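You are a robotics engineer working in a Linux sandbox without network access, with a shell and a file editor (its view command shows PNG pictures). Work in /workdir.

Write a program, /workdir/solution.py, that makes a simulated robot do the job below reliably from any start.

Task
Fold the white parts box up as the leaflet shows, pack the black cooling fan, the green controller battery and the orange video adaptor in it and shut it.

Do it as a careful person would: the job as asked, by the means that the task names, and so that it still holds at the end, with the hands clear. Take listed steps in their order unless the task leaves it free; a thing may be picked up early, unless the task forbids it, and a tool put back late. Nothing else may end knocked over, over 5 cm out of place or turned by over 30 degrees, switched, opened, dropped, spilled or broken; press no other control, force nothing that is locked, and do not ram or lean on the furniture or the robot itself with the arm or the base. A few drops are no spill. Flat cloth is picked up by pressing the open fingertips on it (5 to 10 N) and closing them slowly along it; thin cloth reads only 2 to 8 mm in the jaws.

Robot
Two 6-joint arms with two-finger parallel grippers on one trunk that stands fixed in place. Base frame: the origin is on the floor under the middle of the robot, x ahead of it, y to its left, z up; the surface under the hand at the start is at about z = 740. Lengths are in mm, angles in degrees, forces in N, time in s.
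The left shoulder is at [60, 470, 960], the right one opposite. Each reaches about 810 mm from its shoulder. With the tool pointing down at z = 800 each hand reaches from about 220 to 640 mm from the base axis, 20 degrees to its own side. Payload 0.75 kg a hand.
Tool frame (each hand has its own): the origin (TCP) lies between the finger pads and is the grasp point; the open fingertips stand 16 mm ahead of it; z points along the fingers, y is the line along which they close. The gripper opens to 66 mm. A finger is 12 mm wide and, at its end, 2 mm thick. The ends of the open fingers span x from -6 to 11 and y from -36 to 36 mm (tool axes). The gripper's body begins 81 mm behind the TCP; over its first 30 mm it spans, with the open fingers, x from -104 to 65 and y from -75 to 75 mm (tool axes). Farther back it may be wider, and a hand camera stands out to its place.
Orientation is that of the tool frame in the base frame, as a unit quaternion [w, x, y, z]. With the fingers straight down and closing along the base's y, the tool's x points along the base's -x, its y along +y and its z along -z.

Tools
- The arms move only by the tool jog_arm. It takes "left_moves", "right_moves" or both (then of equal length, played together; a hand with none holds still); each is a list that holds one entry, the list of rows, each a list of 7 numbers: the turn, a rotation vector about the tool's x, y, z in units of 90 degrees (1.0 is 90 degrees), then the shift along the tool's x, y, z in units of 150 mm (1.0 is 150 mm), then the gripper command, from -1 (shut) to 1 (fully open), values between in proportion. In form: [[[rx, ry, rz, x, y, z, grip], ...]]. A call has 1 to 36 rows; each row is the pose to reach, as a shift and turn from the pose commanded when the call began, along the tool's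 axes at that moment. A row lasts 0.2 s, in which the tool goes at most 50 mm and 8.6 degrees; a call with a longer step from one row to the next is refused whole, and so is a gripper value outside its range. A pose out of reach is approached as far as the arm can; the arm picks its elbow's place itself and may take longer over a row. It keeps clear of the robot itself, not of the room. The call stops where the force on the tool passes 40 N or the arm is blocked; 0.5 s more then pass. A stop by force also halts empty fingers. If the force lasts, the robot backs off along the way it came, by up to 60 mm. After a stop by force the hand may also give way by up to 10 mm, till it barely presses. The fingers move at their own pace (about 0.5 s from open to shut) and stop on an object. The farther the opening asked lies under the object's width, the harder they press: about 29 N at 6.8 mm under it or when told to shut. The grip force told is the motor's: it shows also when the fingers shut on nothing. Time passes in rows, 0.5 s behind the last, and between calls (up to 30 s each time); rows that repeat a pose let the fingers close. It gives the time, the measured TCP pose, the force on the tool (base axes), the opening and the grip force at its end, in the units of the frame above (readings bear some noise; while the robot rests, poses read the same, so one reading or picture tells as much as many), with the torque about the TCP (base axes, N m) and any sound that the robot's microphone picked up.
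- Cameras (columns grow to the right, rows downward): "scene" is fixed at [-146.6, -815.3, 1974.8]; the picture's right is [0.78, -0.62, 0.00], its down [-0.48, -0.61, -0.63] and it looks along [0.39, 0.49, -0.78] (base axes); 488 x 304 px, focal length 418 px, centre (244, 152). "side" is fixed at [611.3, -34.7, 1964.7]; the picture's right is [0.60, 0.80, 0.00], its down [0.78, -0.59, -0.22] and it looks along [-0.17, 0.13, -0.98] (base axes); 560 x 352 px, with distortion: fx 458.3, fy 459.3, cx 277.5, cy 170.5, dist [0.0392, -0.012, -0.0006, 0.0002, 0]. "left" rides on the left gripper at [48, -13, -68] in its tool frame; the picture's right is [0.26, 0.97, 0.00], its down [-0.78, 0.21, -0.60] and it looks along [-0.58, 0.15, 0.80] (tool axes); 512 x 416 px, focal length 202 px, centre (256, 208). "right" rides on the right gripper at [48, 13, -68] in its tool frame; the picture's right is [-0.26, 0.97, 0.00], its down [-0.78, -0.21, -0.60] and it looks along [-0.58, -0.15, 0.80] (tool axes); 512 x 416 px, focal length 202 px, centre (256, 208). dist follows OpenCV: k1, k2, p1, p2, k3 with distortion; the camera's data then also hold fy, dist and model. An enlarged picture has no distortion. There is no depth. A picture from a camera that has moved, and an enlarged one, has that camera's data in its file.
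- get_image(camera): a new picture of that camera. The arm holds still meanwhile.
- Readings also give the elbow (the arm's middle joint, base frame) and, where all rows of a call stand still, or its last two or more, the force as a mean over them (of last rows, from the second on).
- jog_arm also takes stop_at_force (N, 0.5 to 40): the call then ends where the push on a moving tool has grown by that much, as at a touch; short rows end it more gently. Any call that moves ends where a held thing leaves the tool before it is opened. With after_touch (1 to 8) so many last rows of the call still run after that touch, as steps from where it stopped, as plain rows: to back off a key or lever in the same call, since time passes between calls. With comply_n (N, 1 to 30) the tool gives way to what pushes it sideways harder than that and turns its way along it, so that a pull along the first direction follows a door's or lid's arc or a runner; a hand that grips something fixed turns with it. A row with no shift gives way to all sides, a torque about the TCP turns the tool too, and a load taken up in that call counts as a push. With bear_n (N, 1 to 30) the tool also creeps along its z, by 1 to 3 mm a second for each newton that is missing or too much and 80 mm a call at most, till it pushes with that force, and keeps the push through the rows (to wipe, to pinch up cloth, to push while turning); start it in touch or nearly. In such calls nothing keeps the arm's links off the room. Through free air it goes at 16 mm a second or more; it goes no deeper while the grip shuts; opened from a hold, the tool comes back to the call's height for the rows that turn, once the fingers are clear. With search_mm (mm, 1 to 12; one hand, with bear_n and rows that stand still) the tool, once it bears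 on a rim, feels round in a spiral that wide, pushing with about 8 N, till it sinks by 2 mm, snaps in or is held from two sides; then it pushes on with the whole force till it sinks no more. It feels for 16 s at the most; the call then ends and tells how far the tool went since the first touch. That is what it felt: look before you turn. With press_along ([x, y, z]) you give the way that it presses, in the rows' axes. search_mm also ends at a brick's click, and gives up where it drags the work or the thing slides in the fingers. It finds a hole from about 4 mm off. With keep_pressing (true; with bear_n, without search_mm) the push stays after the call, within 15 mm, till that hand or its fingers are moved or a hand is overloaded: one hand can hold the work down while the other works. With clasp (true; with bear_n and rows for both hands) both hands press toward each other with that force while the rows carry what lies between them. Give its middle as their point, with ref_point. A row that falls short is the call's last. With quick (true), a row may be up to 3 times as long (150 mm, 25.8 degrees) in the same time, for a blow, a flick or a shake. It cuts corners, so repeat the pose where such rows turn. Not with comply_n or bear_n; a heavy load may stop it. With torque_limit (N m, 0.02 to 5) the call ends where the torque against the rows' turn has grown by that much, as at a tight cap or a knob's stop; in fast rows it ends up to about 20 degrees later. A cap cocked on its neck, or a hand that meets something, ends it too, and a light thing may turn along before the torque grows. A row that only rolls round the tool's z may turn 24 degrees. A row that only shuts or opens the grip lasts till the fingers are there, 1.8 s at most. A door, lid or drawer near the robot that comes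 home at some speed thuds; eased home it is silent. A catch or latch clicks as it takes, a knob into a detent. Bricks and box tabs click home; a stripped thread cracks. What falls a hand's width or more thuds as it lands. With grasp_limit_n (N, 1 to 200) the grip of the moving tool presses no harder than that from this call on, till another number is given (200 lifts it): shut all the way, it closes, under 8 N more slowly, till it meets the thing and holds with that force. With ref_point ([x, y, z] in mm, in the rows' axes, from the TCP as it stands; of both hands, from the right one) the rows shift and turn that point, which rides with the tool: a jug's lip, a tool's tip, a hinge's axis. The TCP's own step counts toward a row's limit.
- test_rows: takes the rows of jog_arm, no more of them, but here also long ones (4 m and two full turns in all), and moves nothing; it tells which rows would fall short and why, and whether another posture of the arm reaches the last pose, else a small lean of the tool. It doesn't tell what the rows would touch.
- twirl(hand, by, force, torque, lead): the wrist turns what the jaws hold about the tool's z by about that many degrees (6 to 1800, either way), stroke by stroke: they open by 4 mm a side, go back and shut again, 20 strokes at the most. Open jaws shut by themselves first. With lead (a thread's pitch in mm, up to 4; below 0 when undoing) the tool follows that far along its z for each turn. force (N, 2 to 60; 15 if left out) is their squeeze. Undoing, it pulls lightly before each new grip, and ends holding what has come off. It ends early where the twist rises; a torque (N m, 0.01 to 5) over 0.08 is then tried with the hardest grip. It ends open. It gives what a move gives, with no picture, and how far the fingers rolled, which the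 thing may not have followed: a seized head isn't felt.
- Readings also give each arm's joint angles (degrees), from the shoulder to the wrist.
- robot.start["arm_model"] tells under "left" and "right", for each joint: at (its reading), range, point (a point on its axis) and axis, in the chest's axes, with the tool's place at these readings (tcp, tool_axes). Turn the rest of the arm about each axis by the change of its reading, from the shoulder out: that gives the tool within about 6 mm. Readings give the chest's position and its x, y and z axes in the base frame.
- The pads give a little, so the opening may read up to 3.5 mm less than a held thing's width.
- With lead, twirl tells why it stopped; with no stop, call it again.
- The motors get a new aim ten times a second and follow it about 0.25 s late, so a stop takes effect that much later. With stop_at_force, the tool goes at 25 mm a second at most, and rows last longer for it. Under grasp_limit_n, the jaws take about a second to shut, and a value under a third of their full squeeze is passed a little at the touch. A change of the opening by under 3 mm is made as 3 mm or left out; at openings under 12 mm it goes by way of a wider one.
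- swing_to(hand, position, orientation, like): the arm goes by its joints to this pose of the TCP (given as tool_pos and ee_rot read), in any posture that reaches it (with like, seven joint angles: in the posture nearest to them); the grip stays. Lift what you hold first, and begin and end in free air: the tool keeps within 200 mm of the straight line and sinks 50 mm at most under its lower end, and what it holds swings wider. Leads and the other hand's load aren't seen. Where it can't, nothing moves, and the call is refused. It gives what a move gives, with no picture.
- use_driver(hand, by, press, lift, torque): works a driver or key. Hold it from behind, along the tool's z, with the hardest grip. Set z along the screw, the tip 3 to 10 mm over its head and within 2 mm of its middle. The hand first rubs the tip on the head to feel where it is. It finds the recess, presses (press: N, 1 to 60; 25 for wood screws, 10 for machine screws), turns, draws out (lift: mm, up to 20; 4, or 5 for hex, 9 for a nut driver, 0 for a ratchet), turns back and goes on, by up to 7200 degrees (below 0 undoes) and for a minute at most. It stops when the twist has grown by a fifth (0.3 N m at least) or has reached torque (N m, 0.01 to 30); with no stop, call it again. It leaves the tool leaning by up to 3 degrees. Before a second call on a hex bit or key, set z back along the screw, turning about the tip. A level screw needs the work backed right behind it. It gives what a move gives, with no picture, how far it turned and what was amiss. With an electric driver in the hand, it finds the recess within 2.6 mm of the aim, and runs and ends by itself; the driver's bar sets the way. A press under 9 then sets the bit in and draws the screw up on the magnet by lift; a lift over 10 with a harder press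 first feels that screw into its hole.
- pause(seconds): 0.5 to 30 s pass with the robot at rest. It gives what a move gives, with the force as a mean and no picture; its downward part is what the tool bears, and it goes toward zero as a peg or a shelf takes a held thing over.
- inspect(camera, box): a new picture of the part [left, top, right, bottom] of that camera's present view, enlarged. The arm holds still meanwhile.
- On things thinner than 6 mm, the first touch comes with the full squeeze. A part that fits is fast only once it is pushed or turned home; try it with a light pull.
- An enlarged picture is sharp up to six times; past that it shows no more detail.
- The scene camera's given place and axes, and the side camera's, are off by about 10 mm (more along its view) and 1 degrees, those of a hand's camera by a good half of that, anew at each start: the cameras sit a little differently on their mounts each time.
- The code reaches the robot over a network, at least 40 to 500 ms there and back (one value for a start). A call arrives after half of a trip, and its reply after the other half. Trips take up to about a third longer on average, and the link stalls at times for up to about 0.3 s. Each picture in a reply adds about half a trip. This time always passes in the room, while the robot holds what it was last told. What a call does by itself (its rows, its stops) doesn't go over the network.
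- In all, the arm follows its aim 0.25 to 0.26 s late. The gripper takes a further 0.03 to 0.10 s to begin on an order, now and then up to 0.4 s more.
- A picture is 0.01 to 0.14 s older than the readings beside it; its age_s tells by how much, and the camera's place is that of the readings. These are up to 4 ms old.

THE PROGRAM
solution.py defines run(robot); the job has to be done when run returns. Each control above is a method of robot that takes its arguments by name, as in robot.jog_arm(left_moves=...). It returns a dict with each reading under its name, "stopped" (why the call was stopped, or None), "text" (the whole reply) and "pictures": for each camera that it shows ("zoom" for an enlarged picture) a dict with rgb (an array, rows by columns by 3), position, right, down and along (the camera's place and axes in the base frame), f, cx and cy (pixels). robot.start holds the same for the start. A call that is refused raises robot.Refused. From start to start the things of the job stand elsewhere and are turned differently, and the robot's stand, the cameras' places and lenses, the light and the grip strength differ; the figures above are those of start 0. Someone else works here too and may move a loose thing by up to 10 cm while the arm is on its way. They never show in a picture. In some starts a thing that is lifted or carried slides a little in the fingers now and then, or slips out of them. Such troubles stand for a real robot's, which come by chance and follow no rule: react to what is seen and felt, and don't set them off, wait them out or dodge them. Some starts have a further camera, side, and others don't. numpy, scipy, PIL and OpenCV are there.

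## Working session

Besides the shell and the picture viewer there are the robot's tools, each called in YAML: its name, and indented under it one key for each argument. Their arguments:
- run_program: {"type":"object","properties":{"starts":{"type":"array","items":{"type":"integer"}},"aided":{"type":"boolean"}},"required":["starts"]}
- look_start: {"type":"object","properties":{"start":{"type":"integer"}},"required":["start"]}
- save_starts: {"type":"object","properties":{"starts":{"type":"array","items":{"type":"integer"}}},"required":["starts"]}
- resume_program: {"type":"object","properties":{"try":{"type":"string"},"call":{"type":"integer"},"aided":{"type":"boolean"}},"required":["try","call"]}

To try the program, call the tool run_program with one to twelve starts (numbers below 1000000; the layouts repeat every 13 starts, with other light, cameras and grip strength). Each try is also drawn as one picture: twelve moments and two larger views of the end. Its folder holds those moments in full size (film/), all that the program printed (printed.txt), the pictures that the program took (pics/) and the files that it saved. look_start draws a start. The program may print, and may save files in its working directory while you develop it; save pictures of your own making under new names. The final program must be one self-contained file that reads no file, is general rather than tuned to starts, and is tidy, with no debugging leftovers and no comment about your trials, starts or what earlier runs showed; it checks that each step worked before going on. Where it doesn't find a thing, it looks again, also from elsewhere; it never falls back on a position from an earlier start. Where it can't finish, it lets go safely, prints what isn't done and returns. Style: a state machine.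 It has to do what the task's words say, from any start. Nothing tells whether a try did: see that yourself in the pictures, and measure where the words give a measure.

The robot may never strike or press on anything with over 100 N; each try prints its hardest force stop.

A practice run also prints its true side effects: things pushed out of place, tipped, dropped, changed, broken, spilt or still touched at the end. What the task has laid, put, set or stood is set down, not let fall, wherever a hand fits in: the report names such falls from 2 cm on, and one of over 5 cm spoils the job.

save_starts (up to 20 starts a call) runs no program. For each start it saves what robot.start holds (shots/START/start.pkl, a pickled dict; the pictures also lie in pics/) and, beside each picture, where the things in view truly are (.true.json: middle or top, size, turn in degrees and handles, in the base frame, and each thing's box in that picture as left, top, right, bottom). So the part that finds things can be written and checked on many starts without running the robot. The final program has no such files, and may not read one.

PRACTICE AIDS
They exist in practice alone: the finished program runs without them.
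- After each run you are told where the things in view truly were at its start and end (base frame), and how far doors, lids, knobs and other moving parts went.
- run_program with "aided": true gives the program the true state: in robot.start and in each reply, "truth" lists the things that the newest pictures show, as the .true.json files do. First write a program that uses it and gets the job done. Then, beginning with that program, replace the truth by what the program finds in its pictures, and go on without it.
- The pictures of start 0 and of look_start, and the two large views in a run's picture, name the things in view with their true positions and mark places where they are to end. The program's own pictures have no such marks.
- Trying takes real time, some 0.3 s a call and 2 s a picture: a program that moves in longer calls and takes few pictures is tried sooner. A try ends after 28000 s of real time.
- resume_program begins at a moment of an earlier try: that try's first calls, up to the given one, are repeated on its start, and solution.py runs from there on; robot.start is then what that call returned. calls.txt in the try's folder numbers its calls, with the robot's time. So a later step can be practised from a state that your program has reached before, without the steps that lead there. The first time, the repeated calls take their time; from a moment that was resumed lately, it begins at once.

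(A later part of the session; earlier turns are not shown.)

```bash
cd /workdir; ls; wc -l src/*.py dev/*; cat src/a_geom.py src/b_box.py
```

```text
__pycache__
cal
dev
pics
runs
shots
solution.py
src
start0
tmp
   143 src/a_geom.py
   132 src/b_box.py
   153 src/c_vision.py
   269 src/d_arm.py
   126 src/e_calib.py
    93 src/f_stage.py
   177 src/g_fold.py
    57 src/h_ears.py
    36 src/i_front.py
   103 src/x_dev.py
    13 dev/body.py
    20 dev/dry.py
    16 dev/e1.py
    24 dev/e10.py
    47 dev/e11.py
    48 dev/e12.py
    14 dev/e2.py
    26 dev/e3.py
    20 dev/e4.py
    25 dev/e5.py
    24 dev/e6.py
    22 dev/e7.py
    24 dev/e8.py
    34 dev/e9.py
     6 dev/f1.py
    14 dev/f2.py
    17 dev/f3.py
    18 dev/f4.py
     8 dev/f5.py
    24 dev/kin.py
   126 dev/lib.py
     2 dev/mk.sh
    30 dev/model.py
  1891 total
import copy

import cv2
import numpy as np
from scipy.ndimage import map_coordinates
from scipy.optimize import least_squares
from scipy.spatial.transform import Rotation

# ---------------------------------------------------------------- geometry (mm, degrees, N)

X, Y, Z = np.eye(3)
TABLE = 740.0


def vec(*values):
    return np.array(values, float)


def unit(v):
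    v = np.asarray(v, float)
    return v / np.linalg.norm(v, axis=-1, keepdims=True)


def sin(angle):
    return np.sin(np.radians(angle))


def cos(angle):
    return np.cos(np.radians(angle))


def wrap(angle, period=360.0):
    return (angle + period / 2) % period - period / 2


def rot(axis, angle):
    x, y, z = unit(axis)
    k = np.array([[0, -z, y], [z, 0, -x], [-y, x, 0]])
    return np.eye(3) + sin(angle) * k + (1 - cos(angle)) * (k @ k)


def rotvec(R):
    return np.degrees(Rotation.from_matrix(R).as_rotvec())


def from_rotvec(v):
    return Rotation.from_rotvec(np.radians(v)).as_matrix()


def from_quat(q):
    return Rotation.from_quat([q[1], q[2], q[3], q[0]]).as_matrix()


def to_quat(R):
    return np.roll(Rotation.from_matrix(R).as_quat(), 1).tolist()


def orthonormal(M):
    u, _, vt = np.linalg.svd(M)
    return u @ vt


def frame(z, y):
    """The axes of a tool whose fingers point along z and close along y."""
    z = unit(z)
    y = unit(y - z * np.dot(y, z))
    return np.column_stack([np.cross(y, z), y, z])


class Failed(Exception):
    """A step did not work."""


class Chain:
    """Kinematics of one arm, from the robot's own model of it."""
    JOINTS = [0, 1, 3, 4, 5, 6]

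    def __init__(self, model, chest):
        self.zero = np.array(model['at'], float)[self.JOINTS]
        self.range = np.array(model['range'], float)[self.JOINTS]
        self.points = np.array(model['point'])[self.JOINTS] + chest
        self.axes = unit(np.array(model['axis'])[self.JOINTS])
        self.tcp = np.array(model['tcp']) + chest
        self.tool = orthonormal(np.array(model['tool_axes']).T)
        self.offsets, self.upright = np.zeros(6), self.links(np.zeros(6))

    def corrected(self, error):
        """The arm as it truly is. error: joint offsets, shift and turn of the base, shift and turn of the tool."""
        new, turn, shoulder = copy.copy(self), from_rotvec(error[9:12]), self.points[1]
        new.zero, new.offsets = self.zero - error[:6], error[:6]
        new.points = (self.points - shoulder) @ turn.T + shoulder + error[6:9]
        new.axes = self.axes @ turn.T
        new.tcp = turn @ (self.tcp + self.tool @ error[12:15] - shoulder) + shoulder + error[6:9]
        new.tool = turn @ self.tool @ from_rotvec(error[15:18])
        return new

    def links(self, q):
        """The tool's pose, and the place and axis of each joint."""
        R, t, points, axes = np.eye(3), np.zeros(3), [], []
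        for point, axis, angle in zip(self.points, self.axes, q - self.zero):
            points.append(R @ point + t)
            axes.append(R @ axis)
            turn = rot(axis, angle)
            t, R = t + R @ (point - turn @ point), R @ turn
        return R @ self.tcp + t, R @ self.tool, np.array(points), np.array(axes)

    def pose(self, q):
        return self.links(q)[:2]

    def solve(self, p, R, q):
        """The joint angles near q for a pose, and by how much they miss it."""
        q = np.array(q, float)
        for _ in range(40):
            here, axes_here, points, axes = self.links(q)
            miss = np.r_[p - here, 3 * rotvec(R @ axes_here.T)]
            if np.abs(miss).max() < 0.01:
                break
            J = np.vstack([np.radians(np.cross(axes, here - points).T), 3 * axes.T])
            step = np.linalg.solve(J.T @ J + 1e-3 * np.eye(6), J.T @ miss)
            q += step * min(1, 15 / np.abs(step).max())
        return q, np.abs(miss).max()

    def estimate(self, p, R):
        """Nearly the joint angles for each of many poses, with the elbow up (nan where it is too far)."""
        tcp, tool, joints, axes = self.upright
        upper = joints[2] - joints[1]
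        a, b = np.linalg.norm(upper), np.linalg.norm(joints[4] - joints[2])
        wrist = p - np.linalg.norm(tcp - joints[4]) * R[..., 2] - joints[1]
        span = np.linalg.norm(wrist, axis=-1)
        heading, lean = np.arctan2(wrist[..., 1], wrist[..., 0]), np.arccos(wrist[..., 2] / span)
        shoulder = lean - np.arccos(np.clip((a * a + span ** 2 - b * b) / (2 * a * span), -1, 1))
        shoulder -= np.arctan2(upper[0], upper[2])
        forearm = lean + np.arccos(np.clip((b * b + span ** 2 - a * a) / (2 * b * span), -1, 1))
        turn = Rotation.from_euler('ZY', np.c_[heading.ravel(), forearm.ravel()]).as_matrix()
        M = (turn.transpose(0, 2, 1) @ R.reshape(-1, 3, 3) @ tool.T).reshape(R.shape)
        q = np.stack([heading, shoulder, forearm - shoulder, np.arctan2(M[..., 1, 2], M[..., 0, 2]),
                      np.arccos(np.clip(M[..., 2, 2], -1, 1)), np.arctan2(M[..., 2, 1], -M[..., 2, 0])], -1)
        q = wrap(np.degrees(q) * np.sign(axes.sum(1)) - self.offsets)
        return np.where(span[..., None] < a + b, q, np.nan)

    def margin(self, q):
        return np.nan_to_num(np.minimum(q - self.range[:, 0], self.range[:, 1] - q).min(-1), nan=-90)


# ---------------------------------------------------------------- the box

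CARD = 2.8


def mirrored(outline):
    return [(-u, v) for u, v in reversed(outline)]


def symmetric(outline):
    return outline + mirrored(outline)


SIDE = [(86.5, -73.2), (131, -73.2), (131, 73.2), (86.5, 73.2)]
FRONT_EAR = [(89, -73.2), (89, -131.3), (119, -131.3), (129, -113), (129, -73.2)]
BACK_EAR = [(129, 73.2), (129, 106.5), (118, 125.6), (89, 125.6), (89, 73.2)]
WING = [(81.7, 129), (91, 133.5), (100, 142), (110, 155), (118.8, 169), (118.8, 244), (81.7, 257.3)]
SLOT = [(29.7, -72.5), (29.7, -67.5), (66.5, -67.5), (66.5, -72.5)]

# The flat blank in the floor's axes (u across, v toward the lid).
# name: the panel it hangs on, the middle of the crease, the way from there onto it, the outline
PANELS = {
    'floor': (None, (0, 0), (0, 1), symmetric([(86.5, -76.6), (86.5, 76.6)])),
    'side+': ('floor', (86.5, 0), (1, 0), SIDE),
    'side-': ('floor', (-86.5, 0), (-1, 0), mirrored(SIDE)),
    'front ear+': ('side+', (109, -73.2), (0, -1), FRONT_EAR),
    'front ear-': ('side-', (-109, -73.2), (0, -1), mirrored(FRONT_EAR)),
    'back ear+': ('side+', (109, 73.2), (0, 1), BACK_EAR),
    'back ear-': ('side-', (-109, 73.2), (0, 1), mirrored(BACK_EAR)),
    'front': ('floor', (0, -76.6), (0, -1), symmetric([(86.5, -121.7), (86.5, -76.6)])),
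    'top': ('front', (0, -121.7), (0, -1), symmetric([(83.5, -128.4), (83.5, -121.7)])),
    'inner': ('top', (0, -128.4), (0, -1),
              symmetric([(31, -171), (31.5, -174), (64, -174), (64.5, -171), (80.4, -171), (83.5, -128.4)])),
    'back': ('floor', (0, 76.6), (0, 1), symmetric([(86, 76.6), (86, 121.7)])),
    'lid': ('back', (0, 121.7), (0, 1), symmetric([(81.7, 121.7), (81.7, 264.8)])),
    'wing+': ('lid', (81.7, 203), (1, 0), WING),
    'wing-': ('lid', (-81.7, 203), (-1, 0), mirrored(WING)),
    'flap': ('lid', (0, 264.8), (0, 1), symmetric([(77, 264.8), (65.5, 301.3)])),
}


def ancestry(name):
    return [name] + ancestry(PANELS[name][0]) if name else []


def outline_samples(name, step=4.0):
    """Points along a panel's outline: place, outward normal, and whether the card is cut there."""
    shapes = [np.float32(panel[3]) for panel in PANELS.values()]
    _, crease, way, outline = PANELS[name]
    rows = []
    for loop in [outline] + ([SLOT, mirrored(SLOT)] if name == 'floor' else []):
        for a, b in zip(np.array(loop, float), np.roll(loop, -1, axis=0)):
            normal, count = unit(b - a)[::-1] * (1, -1), int(np.linalg.norm(b - a) // step)
            for point in a + (b - a) * (np.arange(count)[:, None] + 0.5) / count:
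                beyond = tuple(map(float, point + normal / 2))
                cut = loop is not outline or not any(cv2.pointPolygonTest(s, beyond, False) > 0 for s in shapes)
                if cut or abs(np.dot(point - crease, way)) < 0.1:
                    rows.append([*point, CARD / 2, *normal, 0, cut])
    rows = np.array(rows)
    return rows[:, :3], rows[:, 3:6], rows[:, 6] > 0


SAMPLES = {name: outline_samples(name) for name in PANELS}


class Box:
    """Where the box lies and how far each crease is folded."""

    def __init__(self, x, y, yaw):
        self.middle, self.yaw = vec(x, y, TABLE), yaw
        self.angle = {name: 0.0 for name in PANELS}

    @property
    def axes(self):
        return rot(Z, self.yaw)

    def at(self, u, v, height=0.0):
        return self.middle + self.axes @ (u, v, height)

    def local(self, point):
        return (point - self.middle) @ self.axes

    def placed(self, x, y, yaw):
        new = Box(x, y, yaw)
        new.angle = dict(self.angle)
        return new

    def frames(self):
        """For each panel, the turn and shift that take its flat coordinates into the room."""
        frames = {'floor': (self.axes, self.middle)}
        for name, (parent, crease, way, _) in list(PANELS.items())[1:]:
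            turn, pivot = rot(np.cross((*way, 0), Z), self.angle[name]), vec(*crease, CARD / 2)
            R, t = frames[parent]
            frames[name] = R @ turn, R @ (pivot - turn @ pivot) + t
        return frames

    def spheres(self):
        """The box's outlines as spheres, to keep clear of."""
        points = np.vstack([SAMPLES[name][0][::4] @ R.T + t for name, (R, t) in self.frames().items()])
        return np.c_[points, np.full(len(points), 6.0)]

    def hides(self, eye, points):
        """Which of the points the card hides from the eye."""
        hidden = np.zeros(len(points), bool)
        for name, (R, t) in self.frames().items():
            start, ends = (eye - t) @ R - Z * CARD / 2, (points - t) @ R - Z * CARD / 2
            behind = ends[:, 2] * np.sign(start[2]) < -0.6 * CARD
            hits = start[:2] + (ends[behind] - start)[:, :2] * (start[2] / (start[2] - ends[behind, 2:]))
            hull = cv2.convexHull(np.float32(PANELS[name][3]))[:, 0]
            normals = unit(np.roll(hull, -1, axis=0) - hull)[:, ::-1] * (1, -1)
            hidden[behind] |= (hits @ normals.T - (hull * normals).sum(1)).max(1) < 1.5
        return hidden

    def edges(self, eye):
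        """The edges that show from the eye: points, tangents, the way to the darker side, whether that way is
        certain, and the panel of each."""
        parts = []
        for name, (R, t) in self.frames().items():
            points, normals, cut = SAMPLES[name]
            points, normals = points @ R.T + t, normals @ R.T
            face = R[:, 2] * np.sign(R[:, 2] @ (eye - points[0]))
            rim_shows = cut & (((eye - points) * normals).sum(1) > 0)
            on_table = cut & (points[:, 2] < TABLE + 2 * CARD) & (abs(face[2]) > 0.98)
            darker = np.where(rim_shows[:, None], normals - face, normals)
            keep = cut | (abs(self.angle[name]) > 35)
            columns = points + face * CARD / 2, np.cross(face, normals), darker, rim_shows | on_table
            parts.append([column[keep] for column in (*columns, np.full(len(cut), name, object))])
        columns = [np.concatenate(column) for column in zip(*parts)]
        shown = ~self.hides(eye, columns[0])
        return [column[shown] for column in columns]
```

```bash
cd /workdir; cat src/d_arm.py
```

```text
# ---------------------------------------------------------------- the arms

TIP = vec(2, 0, 16)                                 # between the fingertips, in the tool's axes
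OPEN = 66.0
STIFFNESS = vec(65, 265, 255, 85, 150, 30)          # of each joint, N m per radian
SAG = vec(0, 0.137, 0.11, 0.6, 0.3, 0)              # degrees per N m of the arm's weight
FRICTION = vec(0.09, 0.29, 0.24, 0.18, 0.22, 0.2)   # degrees, without load
STAND_FRONT, STAND_TOP, BASE_RADIUS = 185.0, 835.0, 125.0
TABLE_END = 475.0


def hand_spheres(side, opening):
    """The hand as spheres (x, y, z, radius) in the tool's axes: the fingers first."""
    spheres = [(x, k * (opening / 2 + y), z, r) for k in (-1, 1)
               for x, y, z, r in ((2, 1, 12, 4), (2, 4, 2, 6), (1, 8, -12, 9), (0, 14, -30, 13), (-3, 21, -55, 19))]
    spheres += [(x, y, -103, 22) for x in (-12, 8) for y in (-55, -28, 0, 28, 55)]
    spheres += [(-50, 0, -120, 20), (-80, 0, -108, 28), (53, -13 * side, -75, 16), (35, -8 * side, -98, 10),
                (0, 0, -140, 30), (0, 0, -175, 30)]
    return np.array(spheres, float)


def gap(a, b):
    return (np.linalg.norm(a[:, None, :3] - b[:, :3], axis=2) - a[:, None, 3] - b[:, 3]).min()


class Arm:
    """One arm: what it reads, where it truly is, and what it has been told."""

    def __init__(self, name, start):
        self.name, self.side = name, 1 if name == 'left' else -1
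        self.chain = self.true = Chain(start['arm_model'][name], np.array(start['chest position']))
        self.read(start)
        view = View(start['pictures'][name])
        self.mount = (view.place - self.reading[0]) @ self.reading[1], self.reading[1].T @ view.axes
        self.sightings, self.error = [], np.zeros(18)
        self.grip, self.heading, self.trim = float(np.clip(self.opening, 0, OPEN)), np.zeros(6), np.zeros(6)
        self.stay()

    def read(self, reply):
        self.reading = np.array(reply[self.name + '_tool_pos']), from_quat(reply[self.name + '_ee_rot'])
        self.q = self.chain.solve(*self.reading, np.array(reply[self.name + '_joint angles'])[Chain.JOINTS])[0]
        self.force = np.array(reply[self.name + '_force'])
        self.opening, self.squeeze = reply[self.name + '_opening'], reply[self.name + '_grasp_force']

    def stay(self):
        """Takes the measured pose as the commanded one."""
        self.command, self.goal_q, self.push = self.reading, self.q.copy(), np.zeros(3)

    def at(self, point=TIP):
        p, R = self.true.pose(self.q)
        return p + R @ point

    @property
    def axes(self):
        return self.true.pose(self.q)[1]

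    def goal(self, point=TIP):
        p, R = self.true.pose(self.goal_q)
        return p + R @ point

    @property
    def goal_axes(self):
        return self.true.pose(self.goal_q)[1]

    def camera(self, q, chain=None):
        p, R = (chain or self.true).pose(q)
        return p + R @ self.mount[0], R @ self.mount[1]

    def spheres(self, q, opening=OPEN):
        p, R, joints, _ = self.true.links(q)
        hand = hand_spheres(self.side, opening)
        links = [(*(joints[a] + (joints[b] - joints[a]) * t), r)
                 for a, b, r in ((1, 2, 38), (2, 4, 33)) for t in np.linspace(0.2, 1, 8)]
        return np.vstack([np.c_[hand[:, :3] @ R.T + p, hand[:, 3]], links])

    def posture(self, tip, R):
        """The joint angles that reach this pose with room to spare, or None."""
        q = self.true.estimate(tip - R @ TIP, R)
        if self.true.margin(q) > 0:
            q, miss = self.true.solve(tip - R @ TIP, R, q)
            if miss < 0.1 and self.true.margin(q) > 1.5 and q[4] > 5:
                return q
        return None

    def aim(self, q, push):
        """The joint command that brings the soft arm to q and makes it push with that force."""
        self.heading = np.clip(self.heading + (q - self.goal_q) / 0.08, -1, 1)
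        self.goal_q, self.push = q, push
        p, R, joints, axes = self.true.links(q)

        def levers(point):
            return np.cross(axes, point - joints) / 1000

        weight = 9.81 * (0.69 * levers(joints[2])[:, 2] * (np.arange(6) < 2)
                         + 0.58 * levers(joints[4])[:, 2] * (np.arange(6) < 4) + 0.8 * levers(p - 110 * R[:, 2])[:, 2])
        give = np.degrees(levers(p + R @ TIP) / STIFFNESS[:, None])
        load = SAG * weight + give @ push
        rub = (FRICTION + 0.5 * np.abs(load)) * self.heading
        if np.any(push):
            wrench = np.c_[give, np.degrees(axes / STIFFNESS[:, None]) * 0.1]
            felt = np.linalg.solve(wrench.T @ wrench + 1e-5 * np.eye(6), wrench.T @ rub)[:3]
            rub -= give @ unit(push) * (felt @ unit(push)) * min(1.0, np.linalg.norm(push) / 25) ** 4
        return q + load + rub + self.trim


class Path:
    """Rows of a fifth of a second for one arm, from its present goal on."""

    def __init__(self, arm):
        self.arm, self.rows = arm, []
        self.q, self.grip, self.push = arm.goal_q, arm.grip, arm.push

    def to(self, place=None, axes=None, grip=None, push=None, point=TIP, speed=120, turn=30, rows=1):
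        """Takes that point of the tool straight to the place, while the tool turns to the axes."""
        p, R = self.arm.true.pose(self.q)
        start, first_grip, first_push = p + R @ point, self.grip, self.push
        shift = np.zeros(3) if place is None else place - start
        spin = np.zeros(3) if axes is None else rotvec(R.T @ axes)
        self.grip = first_grip if grip is None else float(np.clip(grip, 0, OPEN))
        self.push = first_push if push is None else np.asarray(push, float)
        count = max(rows, int(np.ceil(max(np.linalg.norm(shift) / speed, np.linalg.norm(spin) / turn,
                                          np.linalg.norm(self.push - first_push) / 40) * 5 - 1e-3)))
        for share in np.arange(1, count + 1) / count:
            now = R @ from_rotvec(spin * share)
            self.q, miss = self.arm.true.solve(start + shift * share - now @ point, now, self.q)
            if miss > 1 or self.arm.true.margin(self.q) < 0.5:
                raise Failed(f'the {self.arm.name} arm cannot reach {np.round(start + shift * share)} {self.q} {miss}')
            self.rows.append((self.q, first_grip + (self.grip - first_grip) * share,
                              first_push + (self.push - first_push) * share))
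        return self

    def swing(self, goal):
        """Goes to these joint angles, all joints together."""
        shares = np.linspace(0, 1, 41)
        poses = [self.arm.true.pose(self.q + (goal - self.q) * share) for share in shares]
        steps = [max(np.linalg.norm(p1 - p0) / 40, np.linalg.norm(rotvec(R0.T @ R1)) / 7.8, np.abs(goal - self.q).max() / 560)
                 for (p0, R0), (p1, R1) in zip(poses, poses[1:])]
        lengths = np.r_[0, np.cumsum(steps)]
        for share in np.interp(np.linspace(0, lengths[-1], int(lengths[-1]) + 2)[1:], lengths, shares):
            self.rows.append((self.q + (goal - self.q) * share, self.grip, self.push))
        self.q = self.rows[-1][0]
        return self

    def by(self, shift, **options):
        p, R = self.arm.true.pose(self.q)
        return self.to(p + R @ TIP + shift, **options)

    def wait(self, seconds):
        return self.to(rows=int(round(seconds * 5)))


class Rig:
    """Both arms and the cameras."""

    def __init__(self, robot):
        self.robot, self.box = robot, None
        self.left, self.right = self.arms = Arm('left', robot.start), Arm('right', robot.start)

    def other(self, arm):
        return self.right if arm is self.left else self.left

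    def call(self, tool, **arguments):
        try:
            reply = getattr(self.robot, tool)(**arguments)
        except self.robot.Refused as refusal:
            raise Failed(f'{tool} was refused: {refusal}')
        if 'left_tool_pos' in reply:
            for arm in self.arms:
                arm.read(reply)
        return reply

    def play(self, *paths, **options):
        """Plays the paths together; the shorter one waits at its end."""
        count = max(len(path.rows) for path in paths)
        for first in range(0, count, 36):
            moves = {}
            for path in paths:
                arm, rows = path.arm, []
                p0, R0 = arm.command
                for index in range(first, min(first + 36, count)):
                    q, arm.grip, push = path.rows[min(index, len(path.rows) - 1)]
                    p, R = arm.chain.pose(arm.aim(q, push))
                    spin = rotvec(arm.command[1].T @ R)
                    R = arm.command[1] @ from_rotvec(spin * min(1, 8.5 / (np.linalg.norm(spin) + 1e-9)))
                    arm.command = p, R
                    rows.append([*(rotvec(R0.T @ R) / 90).tolist(), *((p - p0) @ R0 / 150).tolist(), arm.grip / 33 - 1])
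                moves[arm.name + '_moves'] = [rows]
            reply = self.call('jog_arm', **moves, **options)
            if reply['stopped'] or 'out of reach' in reply['text']:
                for path in paths:
                    self.halt(path.arm, known=bool(reply['stopped']))
                raise Failed(reply['stopped'] or 'a pose was out of reach')

    def halt(self, arm, known):
        """Takes up the arm's goal anew where a call has left it."""
        arm.stay()
        if not known:
            self.call('swing_to', hand=arm.name, position=arm.command[0].tolist(), orientation=to_quat(arm.command[1]),
                      like=np.insert(arm.q, 2, 0).tolist())

    def go(self, arm, place=None, axes=None, **options):
        self.play(Path(arm).to(place, axes, **options))

    def settle(self, arm):
        """Takes out what is left between the goal and the reading."""
        for _ in range(2):
            if np.linalg.norm(arm.goal() - arm.at()) < 0.7 and np.abs(arm.goal_q - arm.q).max() < 0.2:
                break
            arm.trim = np.clip(arm.trim + arm.goal_q - arm.q, -0.8, 0.8)
            self.go(arm)

    def pause(self, seconds):
        self.call('pause', seconds=seconds)

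    def picture(self, camera):
        return self.call('get_image', camera=camera)['pictures'][camera]

    def view(self, arm):
        picture = self.picture(arm.name)
        return View(picture, *arm.camera(arm.q))

    def room_gap(self, arm, centres, radii):
        """How far these spheres keep from the stand, the arm's own base and the leaflet."""
        x, y, z = np.moveaxis(centres, -1, 0)
        shoulder = arm.true.points[1]
        gaps = (np.hypot(np.maximum(x - STAND_FRONT, 0), np.maximum(z - STAND_TOP, 0)),
                np.hypot(x - shoulder[0], y - shoulder[1]) - BASE_RADIUS, self.far_limit + 0.35 * (z - TABLE) - x)
        return (np.min(gaps, axis=0) - radii).min(-1)

    def clearance(self, arm, q, things=None):
        """How far the arm keeps from the room, the things on the table and the other arm."""
        spheres, other = arm.spheres(q, arm.grip), self.other(arm)
        hand = spheres[:-16]
        gaps = [(hand[:, 2] - hand[:, 3]).min() - TABLE - 18, self.room_gap(arm, hand[:, :3], hand[:, 3]),
                gap(spheres, other.spheres(other.goal_q, other.grip)) - 15]
        return min(gaps + ([] if things is None else [gap(hand, things)]))

    far_limit = 620.0

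    def travel(self, arm, q):
        """Goes through free air to these joint angles, by way of higher poses where the direct way is not clear."""
        things = None if self.box is None else self.box.spheres()
        need = min(15, self.clearance(arm, arm.goal_q, things) - 2, self.clearance(arm, q, things) - 2)

        def raised(start, lift):
            p, R = arm.true.pose(start)
            toward = unit((arm.true.points[1] - p) * (1, 1, 0)) if p[0] > 400 else np.zeros(3)
            return arm.true.solve(p + lift * (Z + toward / 3), R, start)[0]

        for up, down in ((0, 0), (70, 0), (0, 70), (70, 70), (150, 70), (70, 150), (150, 150), (230, 230)):
            route = [arm.goal_q] + [raised(arm.goal_q, up)] * bool(up) + [raised(q, down)] * bool(down) + [q]
            if all(arm.true.margin(b) > 1 and self.clearance(arm, a + (b - a) * share, things) >= need
                   for a, b in zip(route, route[1:]) for share in np.linspace(0, 1, 2 + int(np.abs(b - a).max() / 5))):
                path, arm.trim = Path(arm), np.zeros(6)
                for stop in route[1:]:
                    path.swing(stop)
                return self.play(path)
        raise Failed(f'the {arm.name} arm has no clear way')

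    def reach(self, arm, tip, axes):
        q = arm.posture(tip, axes)
        if q is None:
            raise Failed(f'the {arm.name} arm cannot reach {np.round(tip)}')
        self.travel(arm, q)

    def park(self, arm):
        self.reach(arm, vec(320, 520 * arm.side, TABLE + 270), frame(-Z, Y))
```

```bash
cd /workdir; cat src/g_fold.py src/h_ears.py src/i_front.py
```

```text
# ---------------------------------------------------------------- folding at a crease that lies on the table

INNER, OUTER = -1, 1        # the finger toward the middle of the box, and the other one
FLARE = 0.08                # a finger's inner face leans outward by this slope
CRANK = 42.0                # the most that the hand leans over the box
STOP = 135.0                # no crease folds farther
LENGTHS = {'side+': 44.5, 'side-': 44.5, 'wing+': 37.1, 'wing-': 37.1, 'flap': 36.5,
           'front': 45.1, 'top': 6.7, 'inner': 42.6}


class Crease:
    """A crease that lies on the table, as a frame to work in: outward from it, and height. A positive tilt leans the
    hand over the box. The two creases of the wall top count as one."""

    def __init__(self, box, name, hand=1, along=0.0):
        _, crease, way, _ = PANELS[name]
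        self.box, self.name, self.hand = box, name, hand
        self.angle = box.angle[name] + box.angle['inner'] * (name == 'top')
        self.out = box.axes @ (*way, 0)
        self.origin = box.at(*crease) + along * np.cross(Z, self.out)

    def at(self, out, height):
        return self.origin + self.out * out + Z * height

    def axes(self, tilt):
        return frame(self.out * sin(tilt) - Z * cos(tilt), self.hand * (self.out * cos(tilt) + Z * sin(tilt)))

    def finger(self, which, opening):
        return TIP + Y * self.hand * which * opening / 2

    def pose(self, which, place, tilt, opening):
        """The hand's pose that has the tip of that finger at the place."""
        return place + self.axes(tilt) @ (TIP - self.finger(which, opening)), self.axes(tilt)

    def profile(self, angle):
        """The outer face of what hangs on the crease, folded by that angle: points (outward, height)."""
        bends = {'top': {'top': min(angle - self.box.angle['inner'], STOP), 'inner': max(angle - STOP, self.box.angle['inner'])},
                 'front': {'front': angle, 'top': self.box.angle['top'], 'inner': self.box.angle['inner']}}
        start, heading, points = vec(0, CARD / 2), 0.0, []
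        for name, bend in bends.get(self.name, {self.name: angle}).items():
            heading += bend
            way, face = vec(cos(heading), sin(heading)), vec(sin(heading), -cos(heading)) * CARD / 2
            points += [start + face + way * length for length in np.linspace(0, LENGTHS[name], 90)]
            start = start + way * LENGTHS[name]
        return np.array(points)

    def seen_by_hand(self, angle, inside, tilt):
        """With the inner fingertip on the card so far inside the crease: for each point of the profile the opening
        at which the outer finger meets it, and how far up that finger."""
        points = self.profile(angle) - (-inside, CARD)
        up = points @ (-sin(tilt), cos(tilt))
        return points @ (cos(tilt), sin(tilt)) - FLARE * np.maximum(up, 0), up

    def opening(self, angle, inside, tilt):
        across, up = self.seen_by_hand(angle, inside, tilt)
        return across[up >= 0].max()

    def rolling(self, inside, tilt, most):
        """The angles, tilts and openings by which the flap goes up without sliding on the outer finger."""
        across, up = self.seen_by_hand(self.angle, inside, tilt)
        point, tilts = across.argmax(), np.arange(tilt, most + 0.1, 0.5)
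        steps = []
        for angle in np.arange(self.angle, 180, 2.0):
            seen = np.array([self.seen_by_hand(angle, inside, now) for now in tilts])[:, :, point]
            best = np.abs(seen[:, 1] - up[point]).argmin()
            steps.append((angle, tilts[best], seen[best, 0]))
            if best == len(tilts) - 1 or angle - tilts[best] > 70:
                break
        return np.array(steps)


def flap_poses(name, hand):
    """The poses that folding this flap takes, in the box's axes."""
    crease = Crease(Box(0, 0, 0), name, hand)
    steps = ((18, 60, 0, OPEN), (18, 0, -5, OPEN), (18, 0, CRANK / 2, OPEN), (18, 0, CRANK, 55), (27, 0, CRANK, 15))
    poses = [crease.pose(INNER, crease.at(-inside, height), tilt, opening) for inside, height, tilt, opening in steps]
    return [(tip - Z * TABLE, axes) for tip, axes in poses]


def heel(tilt):
    """How high a fingertip's inner edge stands when the finger leans on the card by that tilt."""
    return Z * 3.2 * (max(tilt, 0) / 45) ** 2.6


def land_level(rig, arm, crease, inside):
    """Sets the open fingers down, one on the card and one just over the table outside its edge, and levels them by
    touch. Gives the hand's tilt."""
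    level = -np.degrees(CARD / OPEN)
    outside = crease.at(OPEN - inside, 0)
    rig.play(Path(arm).to(*crease.pose(OUTER, outside + Z * 9, level - 2, OPEN), grip=OPEN, speed=80))
    rig.settle(arm)
    rig.play(Path(arm).to(*crease.pose(OUTER, outside, level - 2, OPEN), speed=25).to(push=-14 * Z).wait(0.2))
    table = arm.at(crease.finger(OUTER, OPEN))[2]
    rig.play(Path(arm).to(*crease.pose(OUTER, outside + Z * (table - TABLE + 2.3), level + 2, OPEN), rows=3).wait(0.2))
    card = arm.at(crease.finger(INNER, OPEN))[2]
    tilt = np.degrees((table + 0.2 - card) / OPEN)
    for _ in range(3):
        rig.play(Path(arm).to(*crease.pose(INNER, crease.at(-inside, card - TABLE), tilt, OPEN), rows=2))
        gap = arm.at(crease.finger(OUTER, OPEN))[2] - arm.at(crease.finger(INNER, OPEN))[2] + card - table
        if abs(gap - 0.15) < 0.2:
            break
        tilt -= np.degrees((gap - 0.15) / OPEN)
    rig.note('level', table - TABLE, card - TABLE - CARD, 'gap', gap)
    return tilt


def land(rig, arm, crease, inside, tilt):
    """Sets the open hand down astride the flap, its inner finger on the card."""
    pin = crease.at(-inside, CARD)
    rig.play(Path(arm).to(*crease.pose(INNER, pin + Z * (crease.profile(crease.angle)[:, 1].max() + 6), tilt, OPEN), grip=OPEN))
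    rig.settle(arm)
    rig.play(Path(arm).to(*crease.pose(INNER, pin + Z * 5, tilt, OPEN), speed=70))
    rig.settle(arm)
    rig.play(Path(arm).to(*crease.pose(INNER, pin, tilt, OPEN), speed=25).to(push=-14 * Z))


def bearing(crease, tilt):
    """The push on the pinning finger. A leaning finger slips, so the hand then draws the box inward too, and the
    table's friction holds it against the other finger."""
    return -(22 + tilt / 6) * (Z + crease.out * np.clip(tilt / 50, 0, 0.38))


def let_go(rig, arm, crease):
    """Lets the flap spring back against the opening hand, and lifts the hand off."""
    first, tilt = arm.opening, np.degrees(np.arcsin(arm.axes[:, 2] @ crease.out))
    pin = arm.at(crease.finger(INNER, first)) - heel(tilt)
    path = Path(arm).to(grip=first).to(*crease.pose(INNER, pin + heel(tilt), tilt, first), push=-8 * Z)
    for share in np.linspace(0, 1, 7)[1:]:
        now, opening = tilt + (min(tilt, 15) - tilt) * share, first + (OPEN - first) * min(1, 1.3 * share)
        path.to(*crease.pose(INNER, pin + heel(now), now, opening), grip=opening)
    rig.play(path.by(Z * 75, push=np.zeros(3)), grasp_limit_n=200)
    rig.log('released', arm)


def scoop(rig, arm, crease, squeeze, seconds):
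    """Lifts a flap that lies low: one finger pins the card, and the other takes the flap's edge up by friction as
    the hand leans over."""
    inside, tilt = OPEN - 3.5 - crease.profile(crease.angle)[:, 0].max(), 0.0
    if crease.angle < 9:
        tilt = land_level(rig, arm, crease, inside)
    else:
        land(rig, arm, crease, inside, tilt)
    rig.play(Path(arm).to(push=bearing(crease, 0)).to(grip=0), grasp_limit_n=squeeze)
    rig.log('closed', arm)
    if crease.name == 'front':
        crease.box.angle['top'] = max(crease.box.angle['top'], 88 - crease.box.angle['inner'])
    inside = arm.opening + 1 - crease.opening(crease.angle, 0, -3)
    if inside > 2:
        pin = arm.at(crease.finger(INNER, arm.opening))
        pin[2], path = arm.goal(crease.finger(INNER, OPEN))[2], Path(arm)
        steps = crease.rolling(inside, tilt, CRANK)
        for now in np.linspace(tilt, steps[-1, 1], int((steps[-1, 1] - tilt) / 4) + 2)[1:]:
            opening = np.interp(now, steps[:, 1], steps[:, 2])
            path.to(*crease.pose(INNER, pin + heel(now), now, opening), push=bearing(crease, now))
        rig.play(path.wait(seconds))
        rig.note('planned', steps[-1], 'inside', inside); rig.slip(arm, crease)
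        rig.log('cranked', arm)
    let_go(rig, arm, crease)


def fold_over(rig, arm, crease, goal, most, seconds):
    """Folds a flap that stands well off the table on to the goal: one finger pins the card, and the other closes on
    the flap while the hand leans over, to that tilt at most."""
    inside = min(27.0, OPEN - 4 - crease.profile(crease.angle)[:, 0].max())
    land(rig, arm, crease, inside, 0)
    pin, path = arm.goal(crease.finger(INNER, OPEN)), Path(arm).to(push=bearing(crease, 0))
    for angle in np.linspace(crease.angle, goal, int((goal - crease.angle) / 5) + 4):
        tilt = np.interp(angle, (max(crease.angle, goal - 55), goal), (0, most))
        opening = crease.opening(angle, inside, tilt)
        path.to(*crease.pose(INNER, pin + heel(tilt), tilt, opening), grip=opening - 1.5, push=bearing(crease, tilt))
    rig.play(path.wait(0.6))
    rig.note('planned', goal, 'inside', inside, 'w', opening)
    rig.log('folded', arm); rig.slip(arm, crease)
    rig.pause(seconds)
    let_go(rig, arm, crease)


# ---------------------------------------------------------------- the ears

def finger_corners(side, heights):
    """The corners of one finger's cross-sections, from its tip, in the tool's axes."""
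    return np.array([(x, side * y, -s) for s in heights
                     for x in (-5.2 - 0.324 * s, 5 + 0.213 * s) for y in (FLARE * s, 2 + 0.414 * s)])


def ear_steps(box, name, hand, goal):
    """The hand's poses and openings that sweep an ear in with one finger while the other pins the card. The hand
    leans at first, so that the fingertip pushes, low and far from the crease."""
    side, (u, v), box = PANELS[name][0], np.sign(PANELS[name][1]), box.placed(*box.middle[:2], box.yaw)
    pin, leaning, steps = box.at(30 * u, 101 * v, CARD), box.angle[side], []
    corners = finger_corners(hand, (0, 18, 36))
    for angle in np.linspace(box.angle[name], goal, int((goal - box.angle[name]) / 7) + 2):
        box.angle[name], box.angle[side] = angle, np.interp(angle, (0, 40), (leaning, 88))
        R, t = box.frames()[name]
        outward, lean = unit(R[:, 2] * (-1, -1, 0)), np.interp(angle, (30, 110), (20, 0))
        along = 73.2 + np.interp(angle, (0, 60, 135), (38, 30, 33))
        face = tip = (R @ (92 * u, along * v, 0) + t) * (1, 1, 0) + Z * (pin[2] + 3)
        for _ in range(3):
            across = unit(tip - pin)
            axes = rot(across, -lean * u * v) @ frame(across * across[2] - Z, across * hand)
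            sunk = ((face + corners @ axes.T - t) @ R[:, 2]).max()
            tip = face + outward * sunk / -(outward @ R[:, 2])
        opening = min(np.linalg.norm(tip - pin), OPEN)
        steps.append((pin + across * opening / 2 + Z * 5 * sin(lean), axes, opening))
    return steps


def ear_poses(box, name, hand):
    """The poses that folding this ear takes, in the box's axes."""
    steps = ear_steps(box.placed(0, 0, 0), name, hand, 140)
    return [(tip + Z * (lift - TABLE), axes) for tip, axes, _ in (steps[0], steps[-1]) for lift in (60, 0)]


def tuck_ear(rig, arm, name, hand, goal, seconds):
    (tip, axes, opening), *steps = ear_steps(rig.box, name, hand, goal)
    aside = tip + axes[:, 1] * hand * 8
    rig.play(Path(arm).to(aside + Z * 55, axes, grip=OPEN))
    rig.settle(arm)
    rig.play(Path(arm).to(aside + Z * 8, speed=70).to(tip + Z * 5, grip=opening + 2, rows=2))
    rig.settle(arm)
    path = Path(arm).to(tip, speed=25).to(push=-20 * Z)
    for tip, axes, opening in steps:
        path.to(tip, axes, grip=opening)
    rig.play(path.wait(0.4))
    rig.log('swept', arm)
    rig.pause(seconds)
    rig.log('held', arm)
    path = Path(arm)
    for tip, axes, opening in reversed(steps[len(steps) * 2 // 5:-1]):
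        path.to(tip, axes, grip=opening)
    rig.play(path.by(Z * 60, push=np.zeros(3)))
    rig.log('released', arm)


# ---------------------------------------------------------------- rolling the inner wall in

def roll_steps(box, hand):
    """The hand's poses and openings that roll the inner wall over the ears: one finger presses it down and draws
    the box along, the other comes down outside the front wall, and then they squeeze the two walls together."""
    crease, radius = Crease(box, 'front', hand), 33.0
    start = crease.profile(crease.angle)[180 + int(89 * radius / LENGTHS['inner'])]
    bent = max(box.angle['inner'], 5.0)

    def rolled(angle):
        return vec(-6.7 - radius * cos(angle) - CARD / 2 * sin(angle), 46.5 - radius * sin(angle) + CARD / 2 * cos(angle))

    plan = [(start + (8, 14), -12, OPEN, 0)]
    plan += [(start + (rolled(bent) - start) * share, -12, OPEN - 16 * share, 24 * share) for share in np.linspace(0, 1, 7)]
    for share in np.linspace(0, 1, 11)[1:]:
        point, tilt = rolled(bent + (90 - bent) * share), -12 + 16 * share
        plan.append((point, tilt, (CARD / 2 - point[0]) / cos(tilt) + 4 * (1 - share) ** 3 - 3 * share, 24 + 14 * share))
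    return [(*crease.pose(INNER, crease.at(out - drawn, height), tilt, opening), opening)
            for (out, height), tilt, opening, drawn in plan]


def roll_in(rig, arm, hand):
    (tip, axes, opening), *steps = roll_steps(rig.box, hand)
    rig.play(Path(arm).to(tip, axes, grip=opening))
    rig.settle(arm)
    path = Path(arm)
    for index, (tip, axes, opening) in enumerate(steps):
        path.to(tip, axes, grip=opening, push=-Z * min(index, 7), rows=2)
    rig.play(path)
    rig.log('rolled', arm)
    rig.play(Path(arm).to(grip=0).by(-7 * Z, rows=3).wait(1))
    rig.log('squeezed', arm)
    rig.play(Path(arm).to(grip=24, push=np.zeros(3), rows=3).by(Z * 60))
    rig.log('released', arm)
```

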